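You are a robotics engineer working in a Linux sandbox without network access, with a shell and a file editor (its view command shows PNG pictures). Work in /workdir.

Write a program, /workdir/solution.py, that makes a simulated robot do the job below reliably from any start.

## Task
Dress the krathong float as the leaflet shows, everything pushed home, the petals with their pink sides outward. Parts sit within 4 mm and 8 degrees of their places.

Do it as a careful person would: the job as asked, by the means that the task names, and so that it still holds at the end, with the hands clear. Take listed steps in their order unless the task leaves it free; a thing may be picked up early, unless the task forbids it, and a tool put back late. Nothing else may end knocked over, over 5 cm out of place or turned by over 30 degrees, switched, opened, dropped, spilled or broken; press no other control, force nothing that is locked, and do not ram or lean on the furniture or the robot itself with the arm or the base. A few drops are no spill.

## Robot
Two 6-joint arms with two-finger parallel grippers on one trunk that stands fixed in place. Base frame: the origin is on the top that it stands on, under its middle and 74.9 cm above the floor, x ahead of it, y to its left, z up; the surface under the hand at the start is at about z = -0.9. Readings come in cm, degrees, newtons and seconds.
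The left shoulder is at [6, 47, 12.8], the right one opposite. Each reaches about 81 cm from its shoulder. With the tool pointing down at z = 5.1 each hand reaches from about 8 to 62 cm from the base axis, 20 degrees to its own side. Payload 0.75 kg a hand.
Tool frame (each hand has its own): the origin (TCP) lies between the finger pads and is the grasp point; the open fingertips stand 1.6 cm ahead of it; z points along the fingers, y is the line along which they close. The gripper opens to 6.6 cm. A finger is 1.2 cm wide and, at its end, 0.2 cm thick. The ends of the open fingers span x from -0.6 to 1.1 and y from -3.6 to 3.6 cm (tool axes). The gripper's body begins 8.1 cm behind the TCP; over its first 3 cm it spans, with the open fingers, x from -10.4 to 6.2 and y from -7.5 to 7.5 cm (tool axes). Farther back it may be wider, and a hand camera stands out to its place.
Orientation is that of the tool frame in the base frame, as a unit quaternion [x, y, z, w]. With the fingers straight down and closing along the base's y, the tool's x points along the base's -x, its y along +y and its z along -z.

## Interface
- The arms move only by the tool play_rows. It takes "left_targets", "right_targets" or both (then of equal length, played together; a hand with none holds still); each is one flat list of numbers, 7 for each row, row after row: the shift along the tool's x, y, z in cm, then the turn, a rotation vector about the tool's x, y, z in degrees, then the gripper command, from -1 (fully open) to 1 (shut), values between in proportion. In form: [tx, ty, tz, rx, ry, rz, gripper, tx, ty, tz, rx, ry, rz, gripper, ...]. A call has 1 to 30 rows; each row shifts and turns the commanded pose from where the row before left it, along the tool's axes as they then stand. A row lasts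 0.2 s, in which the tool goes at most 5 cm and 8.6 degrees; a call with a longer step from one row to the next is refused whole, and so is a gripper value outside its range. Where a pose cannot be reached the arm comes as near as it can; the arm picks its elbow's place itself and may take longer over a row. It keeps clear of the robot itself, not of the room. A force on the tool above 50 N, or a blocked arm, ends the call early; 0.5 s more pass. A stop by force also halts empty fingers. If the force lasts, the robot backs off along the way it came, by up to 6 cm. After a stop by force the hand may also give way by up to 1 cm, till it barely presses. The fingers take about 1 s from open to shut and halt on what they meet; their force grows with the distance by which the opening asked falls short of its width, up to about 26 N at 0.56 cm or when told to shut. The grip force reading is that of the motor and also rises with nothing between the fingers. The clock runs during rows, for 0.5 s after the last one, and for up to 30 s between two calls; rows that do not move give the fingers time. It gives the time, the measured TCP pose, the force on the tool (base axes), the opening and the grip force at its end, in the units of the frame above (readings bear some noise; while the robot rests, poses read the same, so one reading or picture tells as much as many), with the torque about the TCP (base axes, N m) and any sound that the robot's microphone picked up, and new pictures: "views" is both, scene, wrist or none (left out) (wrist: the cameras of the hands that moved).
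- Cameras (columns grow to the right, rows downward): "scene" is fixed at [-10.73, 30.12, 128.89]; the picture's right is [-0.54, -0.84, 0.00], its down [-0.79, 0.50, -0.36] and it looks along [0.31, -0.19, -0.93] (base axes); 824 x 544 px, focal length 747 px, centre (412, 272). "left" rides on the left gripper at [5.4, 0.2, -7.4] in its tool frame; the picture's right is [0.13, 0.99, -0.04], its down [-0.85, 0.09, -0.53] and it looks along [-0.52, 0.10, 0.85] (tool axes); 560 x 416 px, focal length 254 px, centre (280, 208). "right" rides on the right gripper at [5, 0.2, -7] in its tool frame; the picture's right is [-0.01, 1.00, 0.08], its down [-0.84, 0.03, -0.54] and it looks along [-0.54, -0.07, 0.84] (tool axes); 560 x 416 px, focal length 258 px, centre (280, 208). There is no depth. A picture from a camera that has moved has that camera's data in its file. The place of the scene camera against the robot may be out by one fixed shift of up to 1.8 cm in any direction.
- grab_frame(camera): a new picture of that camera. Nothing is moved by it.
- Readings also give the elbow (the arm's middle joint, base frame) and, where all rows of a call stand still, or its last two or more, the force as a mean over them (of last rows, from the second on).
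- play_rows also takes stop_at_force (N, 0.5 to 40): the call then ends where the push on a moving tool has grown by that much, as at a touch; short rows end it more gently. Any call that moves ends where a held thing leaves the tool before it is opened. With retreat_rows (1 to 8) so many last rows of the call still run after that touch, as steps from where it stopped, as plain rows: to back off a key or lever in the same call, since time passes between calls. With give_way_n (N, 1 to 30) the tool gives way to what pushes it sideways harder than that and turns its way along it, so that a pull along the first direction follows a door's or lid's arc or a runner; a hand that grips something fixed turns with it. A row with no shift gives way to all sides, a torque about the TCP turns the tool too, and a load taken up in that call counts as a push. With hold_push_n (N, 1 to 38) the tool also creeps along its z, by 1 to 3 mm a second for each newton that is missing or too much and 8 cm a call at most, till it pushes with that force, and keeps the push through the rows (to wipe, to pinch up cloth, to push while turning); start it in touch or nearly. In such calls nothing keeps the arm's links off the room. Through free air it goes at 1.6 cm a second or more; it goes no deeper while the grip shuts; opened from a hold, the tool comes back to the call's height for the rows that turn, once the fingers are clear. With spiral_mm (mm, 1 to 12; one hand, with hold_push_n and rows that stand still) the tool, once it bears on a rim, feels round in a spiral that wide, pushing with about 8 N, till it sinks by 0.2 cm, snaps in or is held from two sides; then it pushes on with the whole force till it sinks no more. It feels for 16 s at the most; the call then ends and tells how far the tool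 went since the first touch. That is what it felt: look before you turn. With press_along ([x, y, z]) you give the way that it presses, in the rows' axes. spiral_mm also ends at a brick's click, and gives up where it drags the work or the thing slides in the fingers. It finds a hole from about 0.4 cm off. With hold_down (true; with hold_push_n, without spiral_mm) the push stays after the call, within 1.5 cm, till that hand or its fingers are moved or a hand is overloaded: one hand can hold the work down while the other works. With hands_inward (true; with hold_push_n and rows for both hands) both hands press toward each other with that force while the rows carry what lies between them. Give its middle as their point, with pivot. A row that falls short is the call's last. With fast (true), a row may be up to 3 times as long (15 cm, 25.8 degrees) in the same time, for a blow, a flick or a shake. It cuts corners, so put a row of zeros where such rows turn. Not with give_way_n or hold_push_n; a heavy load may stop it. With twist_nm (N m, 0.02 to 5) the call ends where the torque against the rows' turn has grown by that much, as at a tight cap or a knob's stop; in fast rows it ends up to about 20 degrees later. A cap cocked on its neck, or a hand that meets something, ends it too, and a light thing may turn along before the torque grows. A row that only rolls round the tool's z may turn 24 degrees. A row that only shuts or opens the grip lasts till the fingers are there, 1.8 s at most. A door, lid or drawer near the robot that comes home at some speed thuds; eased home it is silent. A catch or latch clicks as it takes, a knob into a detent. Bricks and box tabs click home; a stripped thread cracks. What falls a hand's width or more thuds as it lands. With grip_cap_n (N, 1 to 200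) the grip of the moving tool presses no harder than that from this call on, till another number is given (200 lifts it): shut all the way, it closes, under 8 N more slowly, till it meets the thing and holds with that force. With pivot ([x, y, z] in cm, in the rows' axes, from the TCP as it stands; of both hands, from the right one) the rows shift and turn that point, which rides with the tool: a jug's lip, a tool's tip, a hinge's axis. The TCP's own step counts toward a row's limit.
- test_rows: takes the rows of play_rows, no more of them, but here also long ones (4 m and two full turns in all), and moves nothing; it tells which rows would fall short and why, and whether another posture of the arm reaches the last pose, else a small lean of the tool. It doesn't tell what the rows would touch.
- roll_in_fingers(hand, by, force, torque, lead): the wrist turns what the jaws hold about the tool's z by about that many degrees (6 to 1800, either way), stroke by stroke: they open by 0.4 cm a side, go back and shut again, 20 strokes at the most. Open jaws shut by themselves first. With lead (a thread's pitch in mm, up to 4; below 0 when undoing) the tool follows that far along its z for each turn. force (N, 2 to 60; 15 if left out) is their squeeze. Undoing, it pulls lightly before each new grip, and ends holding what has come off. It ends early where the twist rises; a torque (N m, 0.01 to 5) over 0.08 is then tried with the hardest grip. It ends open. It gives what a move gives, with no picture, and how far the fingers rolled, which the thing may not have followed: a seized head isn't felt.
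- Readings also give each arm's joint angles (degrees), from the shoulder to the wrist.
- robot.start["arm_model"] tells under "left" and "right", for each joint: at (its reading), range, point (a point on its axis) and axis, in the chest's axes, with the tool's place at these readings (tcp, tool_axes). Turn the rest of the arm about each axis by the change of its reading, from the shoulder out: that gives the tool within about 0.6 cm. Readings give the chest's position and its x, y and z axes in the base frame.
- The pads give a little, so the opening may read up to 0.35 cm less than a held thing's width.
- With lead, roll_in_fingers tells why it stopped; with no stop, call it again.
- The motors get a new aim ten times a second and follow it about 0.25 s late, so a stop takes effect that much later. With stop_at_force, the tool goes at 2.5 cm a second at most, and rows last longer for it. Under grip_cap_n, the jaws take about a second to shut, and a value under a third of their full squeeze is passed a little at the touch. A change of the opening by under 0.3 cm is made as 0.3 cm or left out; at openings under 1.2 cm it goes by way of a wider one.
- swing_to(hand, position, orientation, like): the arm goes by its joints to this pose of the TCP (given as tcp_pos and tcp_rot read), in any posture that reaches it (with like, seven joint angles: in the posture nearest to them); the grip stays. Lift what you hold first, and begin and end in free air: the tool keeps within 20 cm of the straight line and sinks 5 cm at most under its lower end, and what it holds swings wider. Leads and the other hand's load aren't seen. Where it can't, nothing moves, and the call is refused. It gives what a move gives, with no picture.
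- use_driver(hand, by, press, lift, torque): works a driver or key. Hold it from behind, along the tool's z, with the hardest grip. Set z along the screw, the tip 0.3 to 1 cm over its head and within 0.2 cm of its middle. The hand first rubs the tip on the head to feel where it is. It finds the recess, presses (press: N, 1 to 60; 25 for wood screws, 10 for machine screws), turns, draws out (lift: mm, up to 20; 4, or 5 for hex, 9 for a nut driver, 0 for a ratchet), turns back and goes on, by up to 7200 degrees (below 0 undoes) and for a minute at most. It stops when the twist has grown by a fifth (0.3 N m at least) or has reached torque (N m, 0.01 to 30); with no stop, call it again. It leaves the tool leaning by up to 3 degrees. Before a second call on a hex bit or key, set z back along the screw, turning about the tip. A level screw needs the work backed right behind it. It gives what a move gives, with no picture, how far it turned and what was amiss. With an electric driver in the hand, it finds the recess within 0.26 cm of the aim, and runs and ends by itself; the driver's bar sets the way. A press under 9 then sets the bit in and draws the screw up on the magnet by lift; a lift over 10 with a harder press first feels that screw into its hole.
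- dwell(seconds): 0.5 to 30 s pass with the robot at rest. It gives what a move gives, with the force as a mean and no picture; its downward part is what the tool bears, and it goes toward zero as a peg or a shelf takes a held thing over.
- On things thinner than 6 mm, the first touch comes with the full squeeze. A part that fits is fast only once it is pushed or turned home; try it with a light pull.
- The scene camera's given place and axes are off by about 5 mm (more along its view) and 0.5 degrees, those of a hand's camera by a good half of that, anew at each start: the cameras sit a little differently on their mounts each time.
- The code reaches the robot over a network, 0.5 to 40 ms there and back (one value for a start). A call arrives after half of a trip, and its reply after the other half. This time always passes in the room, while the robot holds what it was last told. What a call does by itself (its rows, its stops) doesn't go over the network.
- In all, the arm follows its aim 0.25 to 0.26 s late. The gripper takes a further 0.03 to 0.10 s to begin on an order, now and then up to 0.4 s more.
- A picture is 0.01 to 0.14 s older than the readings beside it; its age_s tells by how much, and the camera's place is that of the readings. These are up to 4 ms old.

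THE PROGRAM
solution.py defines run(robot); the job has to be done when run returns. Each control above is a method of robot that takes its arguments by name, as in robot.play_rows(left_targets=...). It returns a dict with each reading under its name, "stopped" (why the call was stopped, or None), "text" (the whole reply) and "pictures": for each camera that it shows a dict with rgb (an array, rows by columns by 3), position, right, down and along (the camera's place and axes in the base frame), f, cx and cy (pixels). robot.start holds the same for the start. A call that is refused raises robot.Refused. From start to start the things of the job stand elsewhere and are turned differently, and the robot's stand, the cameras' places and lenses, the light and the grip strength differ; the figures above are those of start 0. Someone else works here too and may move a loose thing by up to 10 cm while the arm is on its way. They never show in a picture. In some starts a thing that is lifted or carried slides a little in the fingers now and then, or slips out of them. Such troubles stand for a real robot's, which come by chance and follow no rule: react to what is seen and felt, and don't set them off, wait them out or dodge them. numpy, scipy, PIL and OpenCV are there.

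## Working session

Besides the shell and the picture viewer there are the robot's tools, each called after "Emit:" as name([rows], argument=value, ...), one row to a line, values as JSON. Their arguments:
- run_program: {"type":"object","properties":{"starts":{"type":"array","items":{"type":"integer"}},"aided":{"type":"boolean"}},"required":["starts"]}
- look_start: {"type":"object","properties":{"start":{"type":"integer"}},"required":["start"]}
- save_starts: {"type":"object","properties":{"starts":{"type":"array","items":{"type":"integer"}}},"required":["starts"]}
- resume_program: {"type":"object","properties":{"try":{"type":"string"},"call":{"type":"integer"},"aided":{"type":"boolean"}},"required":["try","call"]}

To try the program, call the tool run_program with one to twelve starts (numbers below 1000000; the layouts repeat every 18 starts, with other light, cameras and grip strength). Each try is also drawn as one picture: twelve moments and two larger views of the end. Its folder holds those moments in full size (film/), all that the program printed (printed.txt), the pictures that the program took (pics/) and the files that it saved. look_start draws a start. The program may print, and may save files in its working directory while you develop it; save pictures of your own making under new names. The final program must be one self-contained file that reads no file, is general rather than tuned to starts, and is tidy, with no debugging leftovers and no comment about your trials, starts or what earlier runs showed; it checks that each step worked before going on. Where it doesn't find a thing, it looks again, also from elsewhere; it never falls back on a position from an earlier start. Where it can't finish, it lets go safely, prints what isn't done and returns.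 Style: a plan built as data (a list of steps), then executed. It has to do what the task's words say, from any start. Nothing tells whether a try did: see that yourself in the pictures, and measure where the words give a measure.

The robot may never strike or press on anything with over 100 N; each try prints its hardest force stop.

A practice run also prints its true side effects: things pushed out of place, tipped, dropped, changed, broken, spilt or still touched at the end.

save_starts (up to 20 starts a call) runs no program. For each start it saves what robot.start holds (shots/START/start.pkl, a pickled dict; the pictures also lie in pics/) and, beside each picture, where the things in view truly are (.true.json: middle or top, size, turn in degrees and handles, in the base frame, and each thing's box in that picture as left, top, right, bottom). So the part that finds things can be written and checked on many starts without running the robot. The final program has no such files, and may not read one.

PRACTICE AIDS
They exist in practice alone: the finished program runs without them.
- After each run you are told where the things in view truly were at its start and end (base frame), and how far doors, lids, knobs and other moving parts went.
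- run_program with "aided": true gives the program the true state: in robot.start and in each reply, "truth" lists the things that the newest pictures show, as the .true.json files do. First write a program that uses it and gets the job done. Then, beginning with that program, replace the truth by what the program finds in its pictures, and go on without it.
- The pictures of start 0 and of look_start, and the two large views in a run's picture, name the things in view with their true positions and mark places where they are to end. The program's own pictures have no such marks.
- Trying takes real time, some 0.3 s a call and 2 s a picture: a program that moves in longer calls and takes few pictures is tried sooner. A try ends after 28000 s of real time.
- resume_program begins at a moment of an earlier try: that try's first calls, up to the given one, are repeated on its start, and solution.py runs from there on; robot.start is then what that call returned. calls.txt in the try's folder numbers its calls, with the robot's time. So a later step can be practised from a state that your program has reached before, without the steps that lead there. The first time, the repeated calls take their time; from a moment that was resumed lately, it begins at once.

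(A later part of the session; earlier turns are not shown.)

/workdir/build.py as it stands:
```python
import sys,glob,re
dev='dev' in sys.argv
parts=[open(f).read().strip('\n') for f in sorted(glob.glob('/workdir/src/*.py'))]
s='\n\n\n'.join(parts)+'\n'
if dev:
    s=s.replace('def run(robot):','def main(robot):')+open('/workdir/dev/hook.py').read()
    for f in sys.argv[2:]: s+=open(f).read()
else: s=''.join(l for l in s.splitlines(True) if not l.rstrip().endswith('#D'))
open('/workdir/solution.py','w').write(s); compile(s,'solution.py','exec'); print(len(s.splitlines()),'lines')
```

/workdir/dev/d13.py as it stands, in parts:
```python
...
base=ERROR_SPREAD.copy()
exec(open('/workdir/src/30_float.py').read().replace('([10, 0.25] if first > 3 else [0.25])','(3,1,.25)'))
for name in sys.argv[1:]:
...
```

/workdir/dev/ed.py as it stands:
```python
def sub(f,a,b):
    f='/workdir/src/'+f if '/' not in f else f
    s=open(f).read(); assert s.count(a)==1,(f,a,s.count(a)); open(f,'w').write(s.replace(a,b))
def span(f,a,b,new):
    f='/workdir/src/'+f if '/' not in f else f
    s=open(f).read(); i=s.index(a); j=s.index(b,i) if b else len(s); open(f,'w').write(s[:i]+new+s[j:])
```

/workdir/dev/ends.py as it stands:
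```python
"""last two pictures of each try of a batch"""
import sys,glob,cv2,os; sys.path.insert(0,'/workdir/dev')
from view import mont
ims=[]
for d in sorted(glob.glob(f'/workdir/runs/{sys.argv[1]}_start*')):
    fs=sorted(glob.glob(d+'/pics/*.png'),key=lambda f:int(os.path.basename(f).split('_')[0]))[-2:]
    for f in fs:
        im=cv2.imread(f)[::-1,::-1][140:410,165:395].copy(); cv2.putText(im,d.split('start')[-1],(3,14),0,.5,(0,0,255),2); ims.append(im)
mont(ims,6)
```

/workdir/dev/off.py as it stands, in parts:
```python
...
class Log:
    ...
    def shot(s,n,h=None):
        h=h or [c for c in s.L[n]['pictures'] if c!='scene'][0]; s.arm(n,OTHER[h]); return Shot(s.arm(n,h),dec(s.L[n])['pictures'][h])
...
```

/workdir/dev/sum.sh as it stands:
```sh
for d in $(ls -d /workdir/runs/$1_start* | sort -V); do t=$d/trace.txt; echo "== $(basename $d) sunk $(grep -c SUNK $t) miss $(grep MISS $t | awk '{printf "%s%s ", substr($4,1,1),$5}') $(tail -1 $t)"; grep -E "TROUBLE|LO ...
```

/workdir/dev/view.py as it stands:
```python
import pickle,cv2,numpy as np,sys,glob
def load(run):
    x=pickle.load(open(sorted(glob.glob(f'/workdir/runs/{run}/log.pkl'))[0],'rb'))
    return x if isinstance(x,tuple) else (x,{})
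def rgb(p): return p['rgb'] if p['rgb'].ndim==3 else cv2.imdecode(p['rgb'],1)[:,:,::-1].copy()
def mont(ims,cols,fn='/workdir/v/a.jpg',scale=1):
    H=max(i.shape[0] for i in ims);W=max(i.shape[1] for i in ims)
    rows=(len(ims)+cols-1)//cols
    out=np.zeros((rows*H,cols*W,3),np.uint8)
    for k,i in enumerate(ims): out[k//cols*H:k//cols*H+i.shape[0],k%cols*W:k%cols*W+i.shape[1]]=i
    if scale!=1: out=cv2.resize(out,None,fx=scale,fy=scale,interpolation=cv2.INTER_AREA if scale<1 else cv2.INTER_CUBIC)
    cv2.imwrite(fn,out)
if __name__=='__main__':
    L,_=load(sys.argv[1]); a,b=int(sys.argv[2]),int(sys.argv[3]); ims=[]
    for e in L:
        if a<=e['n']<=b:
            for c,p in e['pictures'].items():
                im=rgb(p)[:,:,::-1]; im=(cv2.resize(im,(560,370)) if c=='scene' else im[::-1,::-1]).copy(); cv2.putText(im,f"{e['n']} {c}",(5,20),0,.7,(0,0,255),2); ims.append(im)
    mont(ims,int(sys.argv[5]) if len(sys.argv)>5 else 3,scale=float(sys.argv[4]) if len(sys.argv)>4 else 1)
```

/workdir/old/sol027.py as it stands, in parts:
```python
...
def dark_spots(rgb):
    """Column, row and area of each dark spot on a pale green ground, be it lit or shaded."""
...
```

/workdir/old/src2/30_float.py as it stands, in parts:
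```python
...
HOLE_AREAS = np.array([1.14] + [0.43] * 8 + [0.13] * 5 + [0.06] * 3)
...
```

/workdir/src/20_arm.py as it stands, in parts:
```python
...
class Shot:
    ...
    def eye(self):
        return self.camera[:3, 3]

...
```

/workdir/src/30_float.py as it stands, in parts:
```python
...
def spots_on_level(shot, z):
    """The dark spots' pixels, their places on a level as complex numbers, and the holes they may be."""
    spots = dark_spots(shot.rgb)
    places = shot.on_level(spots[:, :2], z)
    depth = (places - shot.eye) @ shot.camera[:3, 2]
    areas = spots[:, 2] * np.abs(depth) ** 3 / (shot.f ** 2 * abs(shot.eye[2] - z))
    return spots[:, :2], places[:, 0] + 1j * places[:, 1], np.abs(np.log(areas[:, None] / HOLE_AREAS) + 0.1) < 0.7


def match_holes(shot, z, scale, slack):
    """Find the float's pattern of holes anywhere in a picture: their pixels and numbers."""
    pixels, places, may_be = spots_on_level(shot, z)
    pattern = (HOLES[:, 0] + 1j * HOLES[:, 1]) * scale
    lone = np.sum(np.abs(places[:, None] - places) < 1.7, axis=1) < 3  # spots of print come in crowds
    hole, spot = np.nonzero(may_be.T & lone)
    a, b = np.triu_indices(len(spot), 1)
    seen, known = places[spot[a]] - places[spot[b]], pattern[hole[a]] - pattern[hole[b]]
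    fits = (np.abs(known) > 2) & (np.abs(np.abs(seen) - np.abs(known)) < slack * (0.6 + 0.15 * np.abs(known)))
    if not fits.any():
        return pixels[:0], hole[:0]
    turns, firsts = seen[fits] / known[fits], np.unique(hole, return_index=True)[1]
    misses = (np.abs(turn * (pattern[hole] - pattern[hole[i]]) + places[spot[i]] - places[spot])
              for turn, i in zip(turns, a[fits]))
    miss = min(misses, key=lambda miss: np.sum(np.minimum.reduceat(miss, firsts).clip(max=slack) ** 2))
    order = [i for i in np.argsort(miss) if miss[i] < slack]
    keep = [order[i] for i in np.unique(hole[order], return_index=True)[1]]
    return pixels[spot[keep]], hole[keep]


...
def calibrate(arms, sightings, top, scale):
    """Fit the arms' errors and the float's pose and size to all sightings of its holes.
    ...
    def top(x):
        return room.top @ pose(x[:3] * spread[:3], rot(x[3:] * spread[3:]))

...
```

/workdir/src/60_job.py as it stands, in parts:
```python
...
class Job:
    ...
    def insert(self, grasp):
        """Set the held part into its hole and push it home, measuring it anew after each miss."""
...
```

Emit:
run_program(starts=[2002,2006,3015,3046,3033,3078,3082,3000,3037,3058,3017,3021])

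```text
start 2002: the program ran to its end; ended at 1611 s after 1117 calls; force stops 0; side effects: none; picture: runs/032_start2002/film.png
truly, at the start (base frame, cm): banana trunk float middle [38.8, -3.1, 1.2], turned -86.0 degrees; marigold middle [28.0, -24.7, 2.4], turned -99.0 degrees; marigold middle [28.6, -31.9, 2.4], turned 160.0 degrees; marigold middle [29.3, -39.1, 2.4], turned -95.0 degrees; marigold middle [35.0, -27.5, 2.4], turned -160.0 degrees; marigold middle [35.7, -35.1, 2.4], turned 58.0 degrees; folded leaf petal middle [23.0, 32.0, 4.7], turned -86.0 degrees; folded leaf petal middle [23.7, 21.5, 4.7], turned -86.0 degrees; folded leaf petal middle [30.3, 32.4, 4.7], turned -86.0 degrees; folded leaf petal middle [30.9, 21.9, 4.7], turned -86.0 degrees; folded leaf petal middle [37.5, 32.9, 4.7], turned -86.0 degrees; folded leaf petal middle [38.2, 22.4, 4.7], turned -86.0 degrees; folded leaf petal middle [44.8, 33.4, 4.7], turned -86.0 degrees; folded leaf petal middle [45.5, 22.9, 4.7], turned -86.0 degrees; yellow candle middle [42.5, -30.6, 4.9], turned -174.0 degrees; incense stick middle [49.0, -22.3, 7.9], turned -85.0 degrees
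truly, at the end (base frame, cm): banana trunk float middle [39.1, -3.0, 1.2], turned -87.0 degrees; marigold middle [40.9, -7.6, 3.7], turned -59.0 degrees; marigold middle [40.4, 1.8, 3.7], turned -140.0 degrees; marigold middle [34.9, -0.4, 3.7], turned -39.0 degrees; marigold middle [44.0, -2.7, 3.7], turned -106.0 degrees; marigold middle [35.3, -6.1, 3.7], turned 122.0 degrees; folded leaf petal middle [38.6, 5.6, 6.1], turned -176.0 degrees; folded leaf petal middle [33.1, 2.2, 6.0], turned -132.0 degrees; folded leaf petal middle [33.8, -9.0, 6.1], turned -42.0 degrees; folded leaf petal middle [30.4, -3.6, 6.1], turned -86.0 degrees; folded leaf petal middle [44.4, 2.9, 6.1], turned 138.0 degrees; folded leaf petal middle [47.7, -2.5, 6.1], turned 93.0 degrees; folded leaf petal middle [45.0, -8.3, 6.0], turned 48.0 degrees; folded leaf petal middle [39.6, -11.7, 6.1], turned 3.0 degrees; yellow candle middle [39.1, -3.1, 6.2], turned -121.0 degrees; incense stick middle [37.9, -5.1, 9.3], turned -68.0 degrees
The krathong is dressed.

start 2006: the program ran to its end; ended at 1598 s after 1071 calls; force stops 0; side effects: none; picture: runs/032_start2006/film.png
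truly, at the start (base frame, cm): banana trunk float middle [38.8, -2.1, 1.8], turned -90.0 degrees; marigold middle [29.9, -25.3, 2.9], turned 177.0 degrees; marigold middle [31.4, -32.1, 2.9], turned 151.0 degrees; marigold middle [32.9, -38.9, 2.9], turned -46.0 degrees; marigold middle [36.9, -27.0, 2.9], turned -119.0 degrees; marigold middle [38.5, -34.3, 2.9], turned -56.0 degrees; folded leaf petal middle [18.5, 28.3, 5.2], turned -76.0 degrees; folded leaf petal middle [21.0, 18.4, 5.2], turned -76.0 degrees; folded leaf petal middle [25.4, 30.0, 5.2], turned -76.0 degrees; folded leaf petal middle [27.9, 20.1, 5.2], turned -76.0 degrees; folded leaf petal middle [32.3, 31.7, 5.2], turned -76.0 degrees; folded leaf petal middle [34.8, 21.8, 5.2], turned -76.0 degrees; folded leaf petal middle [39.2, 33.4, 5.2], turned -76.0 degrees; folded leaf petal middle [41.6, 23.5, 5.2], turned -76.0 degrees; incense stick middle [49.5, -20.2, 8.3], turned -78.0 degrees; incense stick middle [51.6, -27.8, 8.3], turned -78.0 degrees
truly, at the end (base frame, cm): banana trunk float middle [38.7, -2.2, 1.8], turned -90.0 degrees; marigold middle [40.2, -6.8, 4.2], turned 151.0 degrees; marigold middle [34.8, -5.0, 4.2], turned 133.0 degrees; marigold middle [34.8, 0.7, 4.2], turned -65.0 degrees; marigold middle [43.5, -2.2, 4.2], turned -51.0 degrees; marigold middle [40.2, 2.4, 4.2], turned -61.0 degrees; folded leaf petal middle [33.2, 3.3, 6.5], turned -135.0 degrees; folded leaf petal middle [38.7, 6.1, 6.5], turned 180.0 degrees; folded leaf petal middle [30.4, -2.3, 6.5], turned -91.0 degrees; folded leaf petal middle [47.0, -2.2, 6.5], turned 89.0 degrees; folded leaf petal middle [44.2, -7.7, 6.5], turned 45.0 degrees; folded leaf petal middle [44.2, 3.3, 6.5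], turned 135.0 degrees; folded leaf petal middle [33.2, -7.7, 6.5], turned -45.0 degrees; folded leaf petal middle [38.7, -10.5, 6.5], turned 1.0 degrees; yellow candle middle [38.7, -2.2, 6.7], turned -166.0 degrees; incense stick middle [37.7, -4.0, 9.6], turned -60.0 degrees
The krathong is dressed.

start 3015: the program ran to its end; ended at 455 s after 176 calls; force stops 0; side effects: none; picture: runs/032_start3015/film.png
truly, at the start (base frame, cm): banana trunk float middle [36.7, -2.7, 1.8], turned -94.0 degrees; marigold middle [24.2, -22.5, 3.0], turned 151.0 degrees; marigold middle [23.9, -29.4, 3.0], turned 170.0 degrees; marigold middle [23.7, -36.4, 3.0], turned 142.0 degrees; marigold middle [30.5, -26.0, 3.0], turned -121.0 degrees; marigold middle [30.3, -33.4, 3.0], turned 104.0 degrees; folded leaf petal middle [25.3, 32.6, 5.2], turned -92.0 degrees; folded leaf petal middle [25.0, 22.5, 5.2], turned -92.0 degrees; folded leaf petal middle [32.4, 32.4, 5.2], turned -92.0 degrees; folded leaf petal middle [32.0, 22.2, 5.2], turned -92.0 degrees; folded leaf petal middle [39.4, 32.2, 5.2], turned -92.0 degrees; folded leaf petal middle [39.1, 22.0, 5.2], turned -92.0 degrees; folded leaf petal middle [46.4, 31.9, 5.2], turned -92.0 degrees; folded leaf petal middle [46.1, 21.7, 5.2], turned -92.0 degrees; yellow candle middle [37.4, -29.9, 5.4], turned -64.0 degrees; incense stick middle [44.5, -22.8, 8.3], turned -92.0 degrees
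truly, at the end (base frame, cm): banana trunk float middle [36.7, -2.7, 1.8], turned -94.0 degrees; marigold middle [24.2, -22.5, 3.0], turned 151.0 degrees; marigold middle [23.9, -29.4, 3.0], turned 170.0 degrees; marigold middle [23.7, -36.4, 3.0], turned 142.0 degrees; marigold middle [30.5, -26.0, 3.0], turned -121.0 degrees; marigold middle [30.3, -33.4, 3.0], turned 104.0 degrees; folded leaf petal middle [25.3, 32.6, 5.2], turned -92.0 degrees; folded leaf petal middle [25.0, 22.5, 5.2], turned -92.0 degrees; folded leaf petal middle [32.4, 32.4, 5.2], turned -92.0 degrees; folded leaf petal middle [32.0, 22.2, 5.2], turned -92.0 degrees; folded leaf petal middle [39.4, 32.2, 5.2], turned -92.0 degrees; folded leaf petal middle [39.1, 22.0, 5.2], turned -92.0 degrees; folded leaf petal middle [46.4, 31.9, 5.2], turned -92.0 degrees; folded leaf petal middle [46.1, 21.7, 5.2], turned -92.0 degrees; yellow candle middle [37.4, -29.9, 5.4], turned -64.0 degrees; incense stick middle [44.5, -22.8, 8.3], turned -92.0 degrees
Not done, since the float's holes don't fit together from view to view. The float lacks: candle, petal, petal, petal, petal, petal, petal, petal, petal, marigold, marigold, marigold, marigold, marigold, incense, incense, incense.

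start 3046: the program ran to its end; ended at 1593 s after 1070 calls; force stops 0; side effects: none; picture: runs/032_start3046/film.png
truly, at the start (base frame, cm): banana trunk float middle [38.8, -3.1, 1.2], turned -86.0 degrees; marigold middle [28.0, -24.7, 2.4], turned -99.0 degrees; marigold middle [28.6, -31.9, 2.4], turned 160.0 degrees; marigold middle [29.3, -39.1, 2.4], turned -95.0 degrees; marigold middle [35.0, -27.5, 2.4], turned -160.0 degrees; marigold middle [35.7, -35.1, 2.4], turned 58.0 degrees; folded leaf petal middle [23.0, 32.0, 4.7], turned -86.0 degrees; folded leaf petal middle [23.7, 21.5, 4.7], turned -86.0 degrees; folded leaf petal middle [30.3, 32.4, 4.7], turned -86.0 degrees; folded leaf petal middle [30.9, 21.9, 4.7], turned -86.0 degrees; folded leaf petal middle [37.5, 32.9, 4.7], turned -86.0 degrees; folded leaf petal middle [38.2, 22.4, 4.7], turned -86.0 degrees; folded leaf petal middle [44.8, 33.4, 4.7], turned -86.0 degrees; folded leaf petal middle [45.5, 22.9, 4.7], turned -86.0 degrees; yellow candle middle [42.5, -30.6, 4.9], turned -174.0 degrees; incense stick middle [48.7, -22.3, 7.9], turned -85.0 degrees
truly, at the end (base frame, cm): banana trunk float middle [38.9, -3.2, 1.2], turned -87.0 degrees; marigold middle [40.2, 1.6, 3.7], turned -49.0 degrees; marigold middle [40.7, -7.8, 3.7], turned -148.0 degrees; marigold middle [35.1, -6.3, 3.7], turned -39.0 degrees; marigold middle [34.8, -0.5, 3.7], turned -117.0 degrees; marigold middle [43.9, -2.9, 3.7], turned 50.0 degrees; folded leaf petal middle [38.4, 5.5, 6.1], turned -175.0 degrees; folded leaf petal middle [33.0, 2.1, 6.1], turned -131.0 degrees; folded leaf petal middle [44.2, 2.8, 6.1], turned 140.0 degrees; folded leaf petal middle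 [47.6, -2.6, 6.1], turned 94.0 degrees; folded leaf petal middle [33.7, -9.1, 6.1], turned -41.0 degrees; folded leaf petal middle [30.3, -3.7, 6.1], turned -86.0 degrees; folded leaf petal middle [39.4, -11.8, 6.1], turned 3.0 degrees; folded leaf petal middle [44.8, -8.5, 6.1], turned 48.0 degrees; yellow candle middle [38.9, -3.2, 6.2], turned -136.0 degrees; incense stick middle [37.8, -5.4, 9.3], turned -60.0 degrees
The krathong is dressed.

start 3033: the program ran to its end; ended at 1703 s after 1136 calls; force stops 0; side effects: none; picture: runs/032_start3033/film.png
truly, at the start (base frame, cm): banana trunk float middle [36.7, -2.7, 1.8], turned -94.0 degrees; marigold middle [24.2, -22.5, 3.0], turned 151.0 degrees; marigold middle [23.9, -29.4, 3.0], turned 170.0 degrees; marigold middle [23.7, -36.4, 3.0], turned 142.0 degrees; marigold middle [30.5, -26.0, 3.0], turned -121.0 degrees; marigold middle [30.3, -33.4, 3.0], turned 104.0 degrees; folded leaf petal middle [25.0, 22.5, 5.2], turned -92.0 degrees; folded leaf petal middle [32.4, 32.4, 5.2], turned -92.0 degrees; folded leaf petal middle [32.0, 22.2, 5.2], turned -92.0 degrees; folded leaf petal middle [39.4, 32.2, 5.2], turned -92.0 degrees; folded leaf petal middle [39.1, 22.0, 5.2], turned -92.0 degrees; folded leaf petal middle [46.4, 31.9, 5.2], turned -92.0 degrees; folded leaf petal middle [46.1, 21.7, 5.2], turned -92.0 degrees; yellow candle middle [37.4, -29.9, 5.4], turned -64.0 degrees; incense stick middle [44.4, -22.5, 8.3], turned -92.0 degrees; incense stick middle [43.9, -37.8, 8.3], turned -92.0 degrees
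truly, at the end (base frame, cm): banana trunk float middle [36.8, -2.9, 1.8], turned -94.0 degrees; marigold middle [38.5, 1.6, 4.3], turned 115.0 degrees; marigold middle [41.5, -3.2, 4.3], turned 168.0 degrees; marigold middle [32.7, -5.4, 4.3], turned 109.0 degrees; marigold middle [37.9, -7.5, 4.3], turned -72.0 degrees; marigold middle [33.1, 0.2, 4.3], turned 154.0 degrees; folded leaf petal middle [31.7, 2.9, 6.5], turned -139.0 degrees; folded leaf petal middle [42.5, 2.2, 6.5], turned 131.0 degrees; folded leaf petal middle [37.3, 5.5, 6.5], turned 176.0 degrees; folded leaf petal middle [45.0, -3.5, 6.5], turned 86.0 degrees; folded leaf petal middle [41.8, -8.7, 6.5], turned 40.0 degrees; folded leaf petal middle [31.0, -7.9, 6.5], turned -49.0 degrees; folded leaf petal middle [36.2, -11.2, 6.5], turned -4.0 degrees; folded leaf petal middle [28.5, -2.3, 6.5], turned -94.0 degrees; yellow candle middle [36.8, -2.9, 6.7], turned -15.0 degrees; incense stick middle [35.8, -4.4, 9.6], turned -67.0 degrees
The krathong is dressed.

start 3078: the program ran to its end; ended at 1582 s after 1071 calls; force stops 0; side effects: none; picture: runs/032_start3078/film.png
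truly, at the start (base frame, cm): banana trunk float middle [35.9, 0.9, 1.1], turned -88.0 degrees; marigold middle [26.1, -19.3, 2.4], turned -30.0 degrees; marigold middle [26.8, -26.7, 2.4], turned -40.0 degrees; marigold middle [27.4, -34.2, 2.4], turned 15.0 degrees; marigold middle [33.4, -22.2, 2.4], turned -160.0 degrees; marigold middle [34.1, -30.1, 2.4], turned -44.0 degrees; folded leaf petal middle [18.6, 32.6, 4.8], turned -80.0 degrees; folded leaf petal middle [20.6, 21.8, 4.8], turned -80.0 degrees; folded leaf petal middle [26.1, 33.9, 4.8], turned -80.0 degrees; folded leaf petal middle [28.0, 23.1, 4.8], turned -80.0 degrees; folded leaf petal middle [33.5, 35.3, 4.8], turned -80.0 degrees; folded leaf petal middle [35.5, 24.5, 4.8], turned -80.0 degrees; folded leaf petal middle [41.0, 36.6, 4.8], turned -80.0 degrees; folded leaf petal middle [42.9, 25.8, 4.8], turned -80.0 degrees; yellow candle middle [41.2, -25.5, 4.9], turned -156.0 degrees; incense stick middle [48.0, -17.0, 8.1], turned -85.0 degrees
truly, at the end (base frame, cm): banana trunk float middle [36.2, 1.1, 1.1], turned -89.0 degrees; marigold middle [32.1, -2.1, 3.7], turned -66.0 degrees; marigold middle [32.0, 4.0, 3.7], turned -84.0 degrees; marigold middle [37.9, -3.8, 3.7], turned -4.0 degrees; marigold middle [41.4, 1.2, 3.7], turned -111.0 degrees; marigold middle [37.7, 6.0, 3.7], turned -58.0 degrees; folded leaf petal middle [36.0, 10.1, 6.2], turned -179.0 degrees; folded leaf petal middle [30.2, 6.8, 6.2], turned -134.0 degrees; folded leaf petal middle [41.9, 7.1, 6.2], turned 137.0 degrees; folded leaf petal middle [36.5, -7.9, 6.2], turned 2.0 degrees; folded leaf petal middle [30.5, -4.9, 6.2], turned -44.0 degrees; folded leaf petal middle [42.2, -4.6, 6.2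], turned 46.0 degrees; folded leaf petal middle [45.2, 1.3, 6.2], turned 92.0 degrees; folded leaf petal middle [27.3, 0.9, 6.2], turned -88.0 degrees; yellow candle middle [36.2, 1.1, 6.3], turned -130.0 degrees; incense stick middle [34.9, -0.7, 9.5], turned -62.0 degrees
The krathong is dressed.

start 3082: the program ran to its end; ended at 1594 s after 1085 calls; force stops 0; side effects: none; picture: runs/032_start3082/film.png
truly, at the start (base frame, cm): banana trunk float middle [38.8, -3.1, 1.2], turned -86.0 degrees; marigold middle [28.0, -24.7, 2.4], turned -99.0 degrees; marigold middle [28.6, -31.9, 2.4], turned 160.0 degrees; marigold middle [29.3, -39.1, 2.4], turned -95.0 degrees; marigold middle [35.0, -27.5, 2.4], turned -160.0 degrees; marigold middle [35.7, -35.1, 2.4], turned 58.0 degrees; folded leaf petal middle [23.0, 32.0, 4.7], turned -86.0 degrees; folded leaf petal middle [23.7, 21.5, 4.7], turned -86.0 degrees; folded leaf petal middle [30.3, 32.4, 4.7], turned -86.0 degrees; folded leaf petal middle [30.9, 21.9, 4.7], turned -86.0 degrees; folded leaf petal middle [37.5, 32.9, 4.7], turned -86.0 degrees; folded leaf petal middle [38.2, 22.4, 4.7], turned -86.0 degrees; folded leaf petal middle [44.8, 33.4, 4.7], turned -86.0 degrees; folded leaf petal middle [45.5, 22.9, 4.7], turned -86.0 degrees; yellow candle middle [42.5, -30.6, 4.9], turned -174.0 degrees; incense stick middle [48.7, -22.5, 7.9], turned -85.0 degrees
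truly, at the end (base frame, cm): banana trunk float middle [38.4, -3.1, 1.2], turned -87.0 degrees; marigold middle [40.2, -7.7, 3.7], turned -56.0 degrees; marigold middle [39.7, 1.7, 3.7], turned -141.0 degrees; marigold middle [34.6, -6.2, 3.7], turned -30.0 degrees; marigold middle [34.3, -0.4, 3.7], turned -117.0 degrees; marigold middle [43.4, -2.8, 3.7], turned 124.0 degrees; folded leaf petal middle [43.7, 2.9, 6.0], turned 137.0 degrees; folded leaf petal middle [32.5, 2.3, 6.1], turned -132.0 degrees; folded leaf petal middle [29.8, -3.5, 6.1], turned -86.0 degrees; folded leaf petal middle [47.1, -2.5, 6.1], turned 92.0 degrees; folded leaf petal middle [44.4, -8.3, 6.0], turned 48.0 degrees; folded leaf petal middle [37.9, 5.6, 6.1], turned -177.0 degrees; folded leaf petal middle [33.2, -9.0, 6.1], turned -42.0 degrees; folded leaf petal middle [38.9, -11.7, 6.0], turned 3.0 degrees; yellow candle middle [38.4, -3.1, 6.2], turned -143.0 degrees; incense stick middle [37.2, -5.3, 9.3], turned -62.0 degrees
The krathong is dressed.

start 3000: the program ran to its end; ended at 1655 s after 1156 calls; force stops 0; side effects: none; picture: runs/032_start3000/film.png
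truly, at the start (base frame, cm): banana trunk float middle [36.4, -3.1, 1.6], turned -89.0 degrees; marigold middle [22.8, -23.0, 2.8], turned 106.0 degrees; marigold middle [22.4, -30.3, 2.8], turned -26.0 degrees; marigold middle [22.1, -37.5, 2.8], turned -89.0 degrees; marigold middle [29.4, -26.7, 2.8], turned 25.0 degrees; marigold middle [29.0, -34.4, 2.8], turned 21.0 degrees; folded leaf petal middle [24.2, 33.0, 5.1], turned -93.0 degrees; folded leaf petal middle [23.6, 22.4, 5.1], turned -93.0 degrees; folded leaf petal middle [31.5, 32.6, 5.1], turned -93.0 degrees; folded leaf petal middle [30.9, 22.0, 5.1], turned -93.0 degrees; folded leaf petal middle [38.8, 32.2, 5.1], turned -93.0 degrees; folded leaf petal middle [38.2, 21.6, 5.1], turned -93.0 degrees; folded leaf petal middle [46.2, 31.7, 5.1], turned -93.0 degrees; folded leaf petal middle [45.6, 21.1, 5.1], turned -94.0 degrees; yellow candle middle [36.4, -30.9, 5.3], turned -13.0 degrees; incense stick middle [44.1, -23.8, 8.4], turned -93.0 degrees
truly, at the end (base frame, cm): banana trunk float middle [36.3, -3.3, 1.6], turned -88.0 degrees; marigold middle [32.1, -0.5, 4.1], turned 56.0 degrees; marigold middle [41.2, -3.1, 4.1], turned -42.0 degrees; marigold middle [32.3, -6.3, 4.1], turned -168.0 degrees; marigold middle [37.7, 1.5, 4.1], turned 77.0 degrees; marigold middle [38.0, -8.0, 4.1], turned 87.0 degrees; folded leaf petal middle [27.6, -3.5, 6.5], turned -89.0 degrees; folded leaf petal middle [30.4, 2.2, 6.5], turned -133.0 degrees; folded leaf petal middle [30.8, -9.2, 6.5], turned -43.0 degrees; folded leaf petal middle [41.7, 2.5, 6.5], turned 136.0 degrees; folded leaf petal middle [36.0, 5.4, 6.5], turned -178.0 degrees; folded leaf petal middle [44.9, -3.0, 6.5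], turned 92.0 degrees; folded leaf petal middle [36.5, -11.9, 6.5], turned 2.0 degrees; folded leaf petal middle [42.1, -8.8, 6.5], turned 47.0 degrees; yellow candle middle [36.3, -3.3, 6.7], turned 12.0 degrees; incense stick middle [35.0, -5.5, 9.7], turned -64.0 degrees
The krathong is dressed.

start 3037: the program ran to its end; ended at 1729 s after 1068 calls; force stops 0; side effects: none; picture: runs/032_start3037/film.png
truly, at the start (base frame, cm): banana trunk float middle [39.8, -2.3, 1.3], turned -88.0 degrees; marigold middle [28.2, -23.3, 2.5], turned -176.0 degrees; marigold middle [28.7, -30.3, 2.5], turned 28.0 degrees; marigold middle [29.2, -37.3, 2.5], turned -177.0 degrees; marigold middle [34.9, -26.1, 2.5], turned 103.0 degrees; marigold middle [35.5, -33.5, 2.5], turned 131.0 degrees; folded leaf petal middle [21.7, 33.2, 4.7], turned -89.0 degrees; folded leaf petal middle [22.0, 22.9, 4.7], turned -89.0 degrees; folded leaf petal middle [28.8, 33.3, 4.7], turned -89.0 degrees; folded leaf petal middle [29.1, 23.1, 4.7], turned -89.0 degrees; folded leaf petal middle [35.9, 33.5, 4.7], turned -89.0 degrees; folded leaf petal middle [36.2, 23.2, 4.7], turned -89.0 degrees; folded leaf petal middle [43.0, 33.7, 4.7], turned -88.0 degrees; folded leaf petal middle [43.3, 23.4, 4.7], turned -89.0 degrees; yellow candle middle [42.2, -29.3, 4.9], turned -155.0 degrees; incense stick middle [48.6, -21.5, 7.9], turned -86.0 degrees
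truly, at the end (base frame, cm): banana trunk float middle [39.4, 4.0, 1.3], turned -88.0 degrees; marigold middle [35.6, 1.0, 3.8], turned 158.0 degrees; marigold middle [44.2, 4.2, 3.8], turned -22.0 degrees; marigold middle [40.7, 8.6, 3.8], turned 106.0 degrees; marigold middle [35.4, 6.8, 3.8], turned 168.0 degrees; marigold middle [41.0, -0.6, 3.8], turned 119.0 degrees; folded leaf petal middle [44.7, 9.7, 6.1], turned 137.0 degrees; folded leaf petal middle [31.0, 3.8, 6.1], turned -87.0 degrees; folded leaf petal middle [34.1, -1.6, 6.1], turned -43.0 degrees; folded leaf petal middle [33.8, 9.3, 6.1], turned -133.0 degrees; folded leaf petal middle [47.8, 4.3, 6.1], turned 92.0 degrees; folded leaf petal middle [45.1, -1.3, 6.1], turned 47.0 degrees; folded leaf petal middle [39.2, 12.4, 6.1], turned -178.0 degrees; folded leaf petal middle [39.7, -4.4, 6.1], turned 2.0 degrees; yellow candle middle [39.4, 4.0, 6.2], turned -104.0 degrees; incense stick middle [38.6, 2.1, 9.2], turned -60.0 degrees
The krathong is dressed.

start 3058: the program ran to its end; ended at 1636 s after 1146 calls; force stops 0; side effects: none; picture: runs/032_start3058/film.png
truly, at the start (base frame, cm): banana trunk float middle [40.6, -1.5, 1.9], turned -98.0 degrees; marigold middle [24.8, -18.8, 3.2], turned -109.0 degrees; marigold middle [24.2, -26.1, 3.2], turned 22.0 degrees; marigold middle [23.6, -33.4, 3.2], turned -153.0 degrees; marigold middle [31.3, -22.8, 3.2], turned -82.0 degrees; marigold middle [30.7, -30.6, 3.2], turned 134.0 degrees; folded leaf petal middle [27.5, 36.4, 5.5], turned -94.0 degrees; folded leaf petal middle [26.7, 25.6, 5.5], turned -94.0 degrees; folded leaf petal middle [34.9, 35.8, 5.5], turned -94.0 degrees; folded leaf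 petal middle [34.1, 25.1, 5.5], turned -94.0 degrees; folded leaf petal middle [42.3, 35.3, 5.5], turned -94.0 degrees; folded leaf petal middle [41.5, 24.6, 5.5], turned -94.0 degrees; folded leaf petal middle [49.7, 34.8, 5.5], turned -94.0 degrees; folded leaf petal middle [48.9, 24.0, 5.5], turned -94.0 degrees; incense stick middle [46.4, -19.9, 8.8], turned -95.0 degrees; incense stick middle [45.8, -27.7, 8.8], turned -95.0 degrees
truly, at the end (base frame, cm): banana trunk float middle [40.7, -1.2, 1.9], turned -99.0 degrees; marigold middle [43.0, 3.3, 4.5], turned -18.0 degrees; marigold middle [36.2, -3.6, 4.5], turned -15.0 degrees; marigold middle [45.7, -1.9, 4.5], turned 154.0 degrees; marigold middle [41.5, -6.2, 4.5], turned -36.0 degrees; marigold middle [37.1, 2.4, 4.5], turned 177.0 degrees; folded leaf petal middle [32.0, 0.1, 6.9], turned -98.0 degrees; folded leaf petal middle [35.9, 5.3, 6.9], turned -144.0 degrees; folded leaf petal middle [42.0, 7.5, 6.9], turned 171.0 degrees; folded leaf petal middle [47.2, 3.6, 6.9], turned 127.0 degrees; folded leaf petal middle [39.4, -9.8, 6.9], turned -9.0 degrees; folded leaf petal middle [34.2, -6.0, 6.9], turned -54.0 degrees; folded leaf petal middle [45.5, -7.7, 6.9], turned 37.0 degrees; folded leaf petal middle [49.4, -2.5, 6.9], turned 82.0 degrees; yellow candle middle [40.7, -1.2, 7.1], turned 130.0 degrees; incense stick middle [39.6, -2.8, 10.2], turned -85.0 degrees
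The krathong is dressed.

start 3017: the program ran to its end; ended at 1798 s after 1205 calls; force stops 0; side effects: none; picture: runs/032_start3017/film.png
truly, at the start (base frame, cm): banana trunk float middle [35.4, -6.6, 1.1], turned -97.0 degrees; marigold middle [22.8, -24.0, 2.4], turned 67.0 degrees; marigold middle [22.2, -31.3, 2.4], turned -26.0 degrees; marigold middle [21.6, -38.6, 2.4], turned -93.0 degrees; marigold middle [29.3, -27.9, 2.4], turned -177.0 degrees; marigold middle [28.6, -35.7, 2.4], turned -140.0 degrees; folded leaf petal middle [24.9, 29.9, 4.7], turned -91.0 degrees; folded leaf petal middle [24.7, 19.2, 4.7], turned -91.0 degrees; folded leaf petal middle [32.3, 29.8, 4.7], turned -91.0 degrees; folded leaf petal middle [32.1, 19.1, 4.7], turned -91.0 degrees; folded leaf petal middle [39.7, 29.7, 4.7], turned -91.0 degrees; folded leaf petal middle [39.5, 19.0, 4.7], turned -91.0 degrees; folded leaf petal middle [47.1, 29.6, 4.7], turned -91.0 degrees; folded leaf petal middle [46.9, 18.9, 4.7], turned -91.0 degrees; yellow candle middle [36.2, -32.4, 4.9], turned 169.0 degrees; incense stick middle [44.4, -25.3, 8.0], turned -95.0 degrees
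truly, at the end (base frame, cm): banana trunk float middle [35.3, -6.5, 1.1], turned -98.0 degrees; marigold middle [40.2, -7.1, 3.7], turned 52.0 degrees; marigold middle [30.8, -8.8, 3.7], turned -55.0 degrees; marigold middle [36.1, -11.4, 3.7], turned 168.0 degrees; marigold middle [31.6, -3.0, 3.7], turned -133.0 degrees; marigold middle [37.4, -1.9, 3.7], turned -73.0 degrees; folded leaf petal middle [30.4, 0.0, 6.1], turned -142.0 degrees; folded leaf petal middle [36.4, 2.2, 6.1], turned 171.0 degrees; folded leaf petal middle [41.7, -1.6, 6.1], turned 127.0 degrees; folded leaf petal middle [43.9, -7.7, 6.1], turned 82.0 degrees; folded leaf petal middle [28.8, -11.3, 6.1], turned -54.0 degrees; folded leaf petal middle [26.6, -5.2, 6.1], turned -98.0 degrees; folded leaf petal middle [34.0, -15.1, 6.1], turned -8.0 degrees; folded leaf petal middle [40.1, -12.9, 6.1], turned 37.0 degrees; yellow candle middle [35.2, -6.5, 6.2], turned -173.0 degrees; incense stick middle [34.1, -8.1, 9.4], turned -66.0 degrees
The krathong is dressed.

start 3021: the program ran to its end; ended at 1713 s after 1168 calls; force stops 0; side effects: none; picture: runs/032_start3021/film.png
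truly, at the start (base frame, cm): banana trunk float middle [39.9, -7.0, 1.1], turned -89.0 degrees; marigold middle [28.4, -27.0, 2.2], turned 102.0 degrees; marigold middle [29.3, -33.9, 2.2], turned 142.0 degrees; marigold middle [30.1, -40.8, 2.2], turned 110.0 degrees; marigold middle [35.3, -29.4, 2.2], turned -148.0 degrees; marigold middle [36.2, -36.8, 2.2], turned 158.0 degrees; folded leaf petal middle [19.2, 28.1, 4.5], turned -86.0 degrees; folded leaf petal middle [19.8, 17.9, 4.5], turned -86.0 degrees; folded leaf petal middle [26.2, 28.6, 4.5], turned -86.0 degrees; folded leaf petal middle [26.9, 18.4, 4.5], turned -86.0 degrees; folded leaf petal middle [33.3, 29.0, 4.5], turned -86.0 degrees; folded leaf petal middle [33.9, 18.8, 4.5], turned -86.0 degrees; folded leaf petal middle [40.3, 29.5, 4.5], turned -86.0 degrees; folded leaf petal middle [41.0, 19.3, 4.5], turned -86.0 degrees; yellow candle middle [42.7, -32.3, 4.7], turned -176.0 degrees; incense stick middle [48.5, -24.1, 7.6], turned -83.0 degrees
truly, at the end (base frame, cm): banana trunk float middle [39.4, -7.5, 1.1], turned -89.0 degrees; marigold middle [40.8, -2.9, 3.5], turned 32.0 degrees; marigold middle [41.0, -12.1, 3.5], turned 135.0 degrees; marigold middle [44.2, -7.4, 3.5], turned 95.0 degrees; marigold middle [35.4, -4.7, 3.5], turned -66.0 degrees; marigold middle [35.5, -10.3, 3.5], turned 87.0 degrees; folded leaf petal middle [39.3, 0.8, 5.8], turned 180.0 degrees; folded leaf petal middle [34.0, -13.0, 5.8], turned -44.0 degrees; folded leaf petal middle [31.1, -7.6, 5.8], turned -88.0 degrees; folded leaf petal middle [33.9, -2.1, 5.8], turned -134.0 degrees; folded leaf petal middle [44.9, -12.9, 5.8], turned 46.0 degrees; folded leaf petal middle [44.8, -2.0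, 5.8], turned 136.0 degrees; folded leaf petal middle [47.7, -7.4, 5.8], turned 91.0 degrees; folded leaf petal middle [39.5, -15.8, 5.8], turned 1.0 degrees; yellow candle middle [39.4, -7.5, 6.0], turned -148.0 degrees; incense stick middle [38.4, -9.4, 8.9], turned -69.0 degrees
The krathong is dressed.
```

```bash
cd /workdir
bash dev/sum.sh 032 3 | cut -c1-120; grep -v STEP runs/032_start3015/trace.txt | head -20 | cut -c1-100 | sed 's/sight//g' | tr '\n' '|'; python dev/ends.py 032; cp v/a.jpg v/b.jpg; python - <<'E'
exec(open('/workdir/dev/off.py').read())
ims=[]; lg=Log('032_start3015'); E=[e['n'] for e in lg.L if e.get('state',{}).get('step')=='learn_arms']
for n in (E[0],E[3],E[14]):
    sh=lg.shot(n); im=sh.rgb[:,:,::-1].copy()
    for x,y,a in dark_spots(sh.rgb): cv2.circle(im,(int(x),int(y)),9,(0,0,255),1)
    ims.append(im[:300,80:480])
mont(ims,3)
E
```

```text
== 032_start2002 sunk 19 miss p3 p3  1117 1610 END 2575.46 74.39
== 032_start2006 sunk 20 miss p7  1071 1598 END 2235.09 72.45
== 032_start3000 sunk 19 miss  1156 1655 END 2428.7 73.54
== 032_start3015 sunk 0 miss  176 454 END 418.37 18.62
45 107 TROUBLE the float's holes don't fit together from view to view
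87 219 TROUBLE the float's holes don't fit together from view to view
129 332 TROUBLE the float's holes don't fit together from view to view
== 032_start3017 sunk 20 miss p5 i14  1205 1798 END 2860.45 78.42
== 032_start3021 sunk 21 miss  1168 1713 END 2802.83 73.23
== 032_start3033 sunk 19 miss p5 p3 p3  1136 1702 END 2322.69 74.64
== 032_start3037 sunk 18 miss p5 p3  1068 1728 END 2555.64 91.11
70 197 TROUBLE the float has been moved
== 032_start3046 sunk 19 miss  1070 1593 END 2488.09 68.77
== 032_start3058 sunk 20 miss p7  1146 1635 END 2486.83 75.32
== 032_start3078 sunk 19 miss  1071 1581 END 2251.74 71.81
== 032_start3082 sunk 19 miss p5 p4  1085 1594 END 2477.65 75.77
5 3 find left [ 4  7 11 12 15]|8 6 find right [ 0  3  4  5  6  7  8  9 10 11 12 13 14 15 16]|12 18  left 7|14 23  left 7|16 27  left 9|18 33  left 4|20 36  left 7|23 49  right 15|25 54  right 16|27 58  right 15|29 63  right 14|32 71  right 16|34 75  right 14|36 79  right 15|38 85  right 16|41 98  left 6|43 103  left 7|45 107  left 7|45 107 TROUBLE the float's holes don't fit together from view to view|49 112 find left [ 1  7 10 14 15 16]|
```

View /workdir/v/b.jpg

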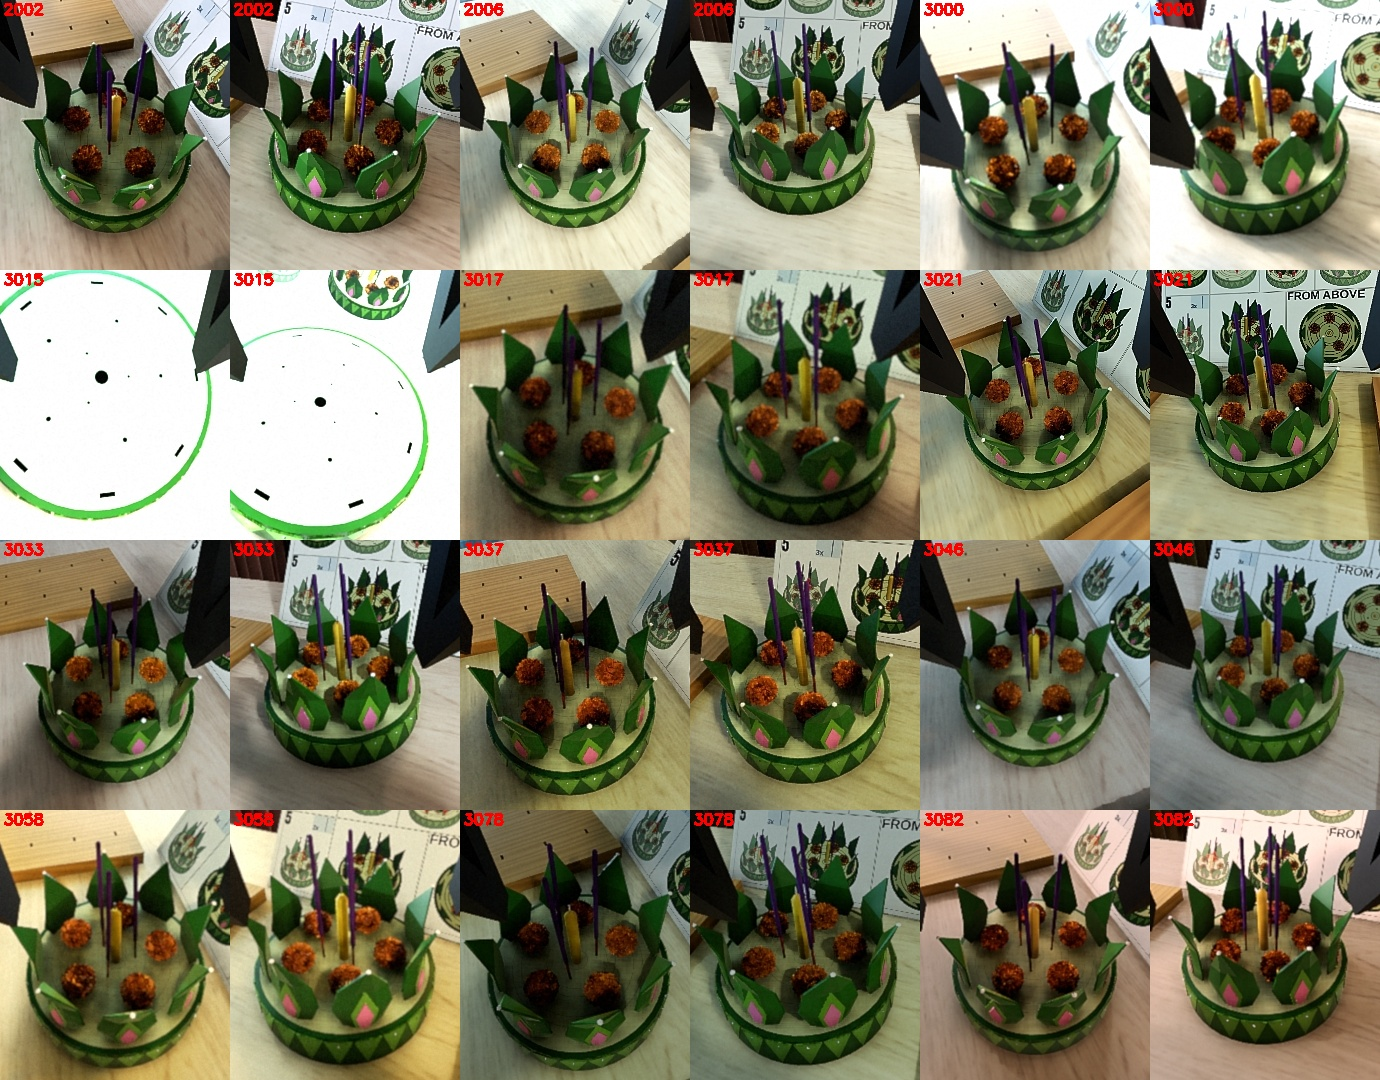

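View /workdir/v/a.jpg

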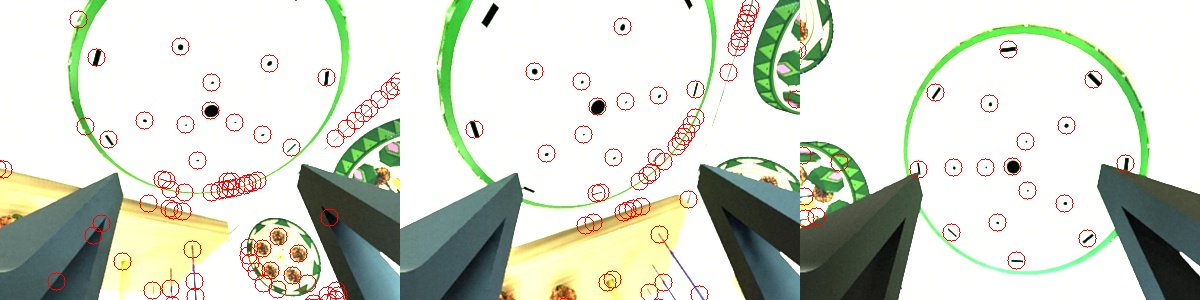

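```bash
cd /workdir && python - <<'E'
import sys; sys.path.insert(0,'/workdir/dev')
from ed import *
span('30_float.py','''    areas = spots[:, 2] * np.abs(depth)''','''

def match_holes''','''    shares = (np.abs(depth) ** 3 / (shot.f ** 2 * abs(shot.eye[2] - z)))[:, None] / HOLE_AREAS  # of a pixel in a hole
    ground = cv2.medianBlur(shot.rgb, 15)[spots[:, 1].astype(int), spots[:, 0].astype(int)].min(1, keepdims=True)
    least, most = spots[:, 2:], (spots[:, 2:] ** 0.5 + 1.5 * (ground > 248)) ** 2  # glare eats into a spot
    return spots[:, :2], places[:, 0] + 1j * places[:, 1], (least * shares < 1.82) & (most * shares > 0.45)
''')
E
python - <<'E'
exec(open('/workdir/dev/off.py').read())
import gc
for s in('032_start3015','032_start3000','026_start1055'):
    lg=None; gc.collect(); lg=Log(s); E=[e for e in lg.L if e.get('state',{}).get('step')=='learn_arms'][:16]
    S=[(sh,*match_holes(sh,e['state']['top'][2,3],.96,.8)) for e in E for sh in [lg.shot(e['n'])]]
    print(s,[len(x[2]) for x in S]); top,sc,m=calibrate(list(lg.arms.values()),[x for x in S if len(x[2])>8],E[-1]['state']['top'],.96); print(top[:3,3],sc,m)
E
python build.py dev
```

```text
032_start3015 [13, 15, 14, 11, 13, 15, 16, 15, 14, 16, 14, 15, 16, 15, 17, 15]
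[37.19 -2.71  3.63] 0.9291740902121988 [0.1  0.11 0.06 0.07 0.07 0.09 0.06 0.05 0.08 0.07 0.07 0.06 0.04 0.09 0.07 0.07]
032_start3000 [15, 16, 16, 16, 17, 14, 14, 14, 13, 15, 15, 14, 15, 16, 15, 16]
[36.51 -3.2   3.53] 0.9576017688751535 [0.07 0.07 0.06 0.03 0.09 0.07 0.07 0.07 0.05 0.07 0.08 0.11 0.05 0.05 0.04 0.05]
026_start1055 [17, 17, 16, 16, 17, 15, 16, 16, 16, 16, 16, 16, 15, 15, 16, 16]
[35.07 -7.19  3.18] 0.9695023616195612 [0.1  0.05 0.05 0.07 0.06 0.11 0.03 0.08 0.06 0.14 0.08 0.07 0.07 0.05 0.06 0.07]
1924 lines
```

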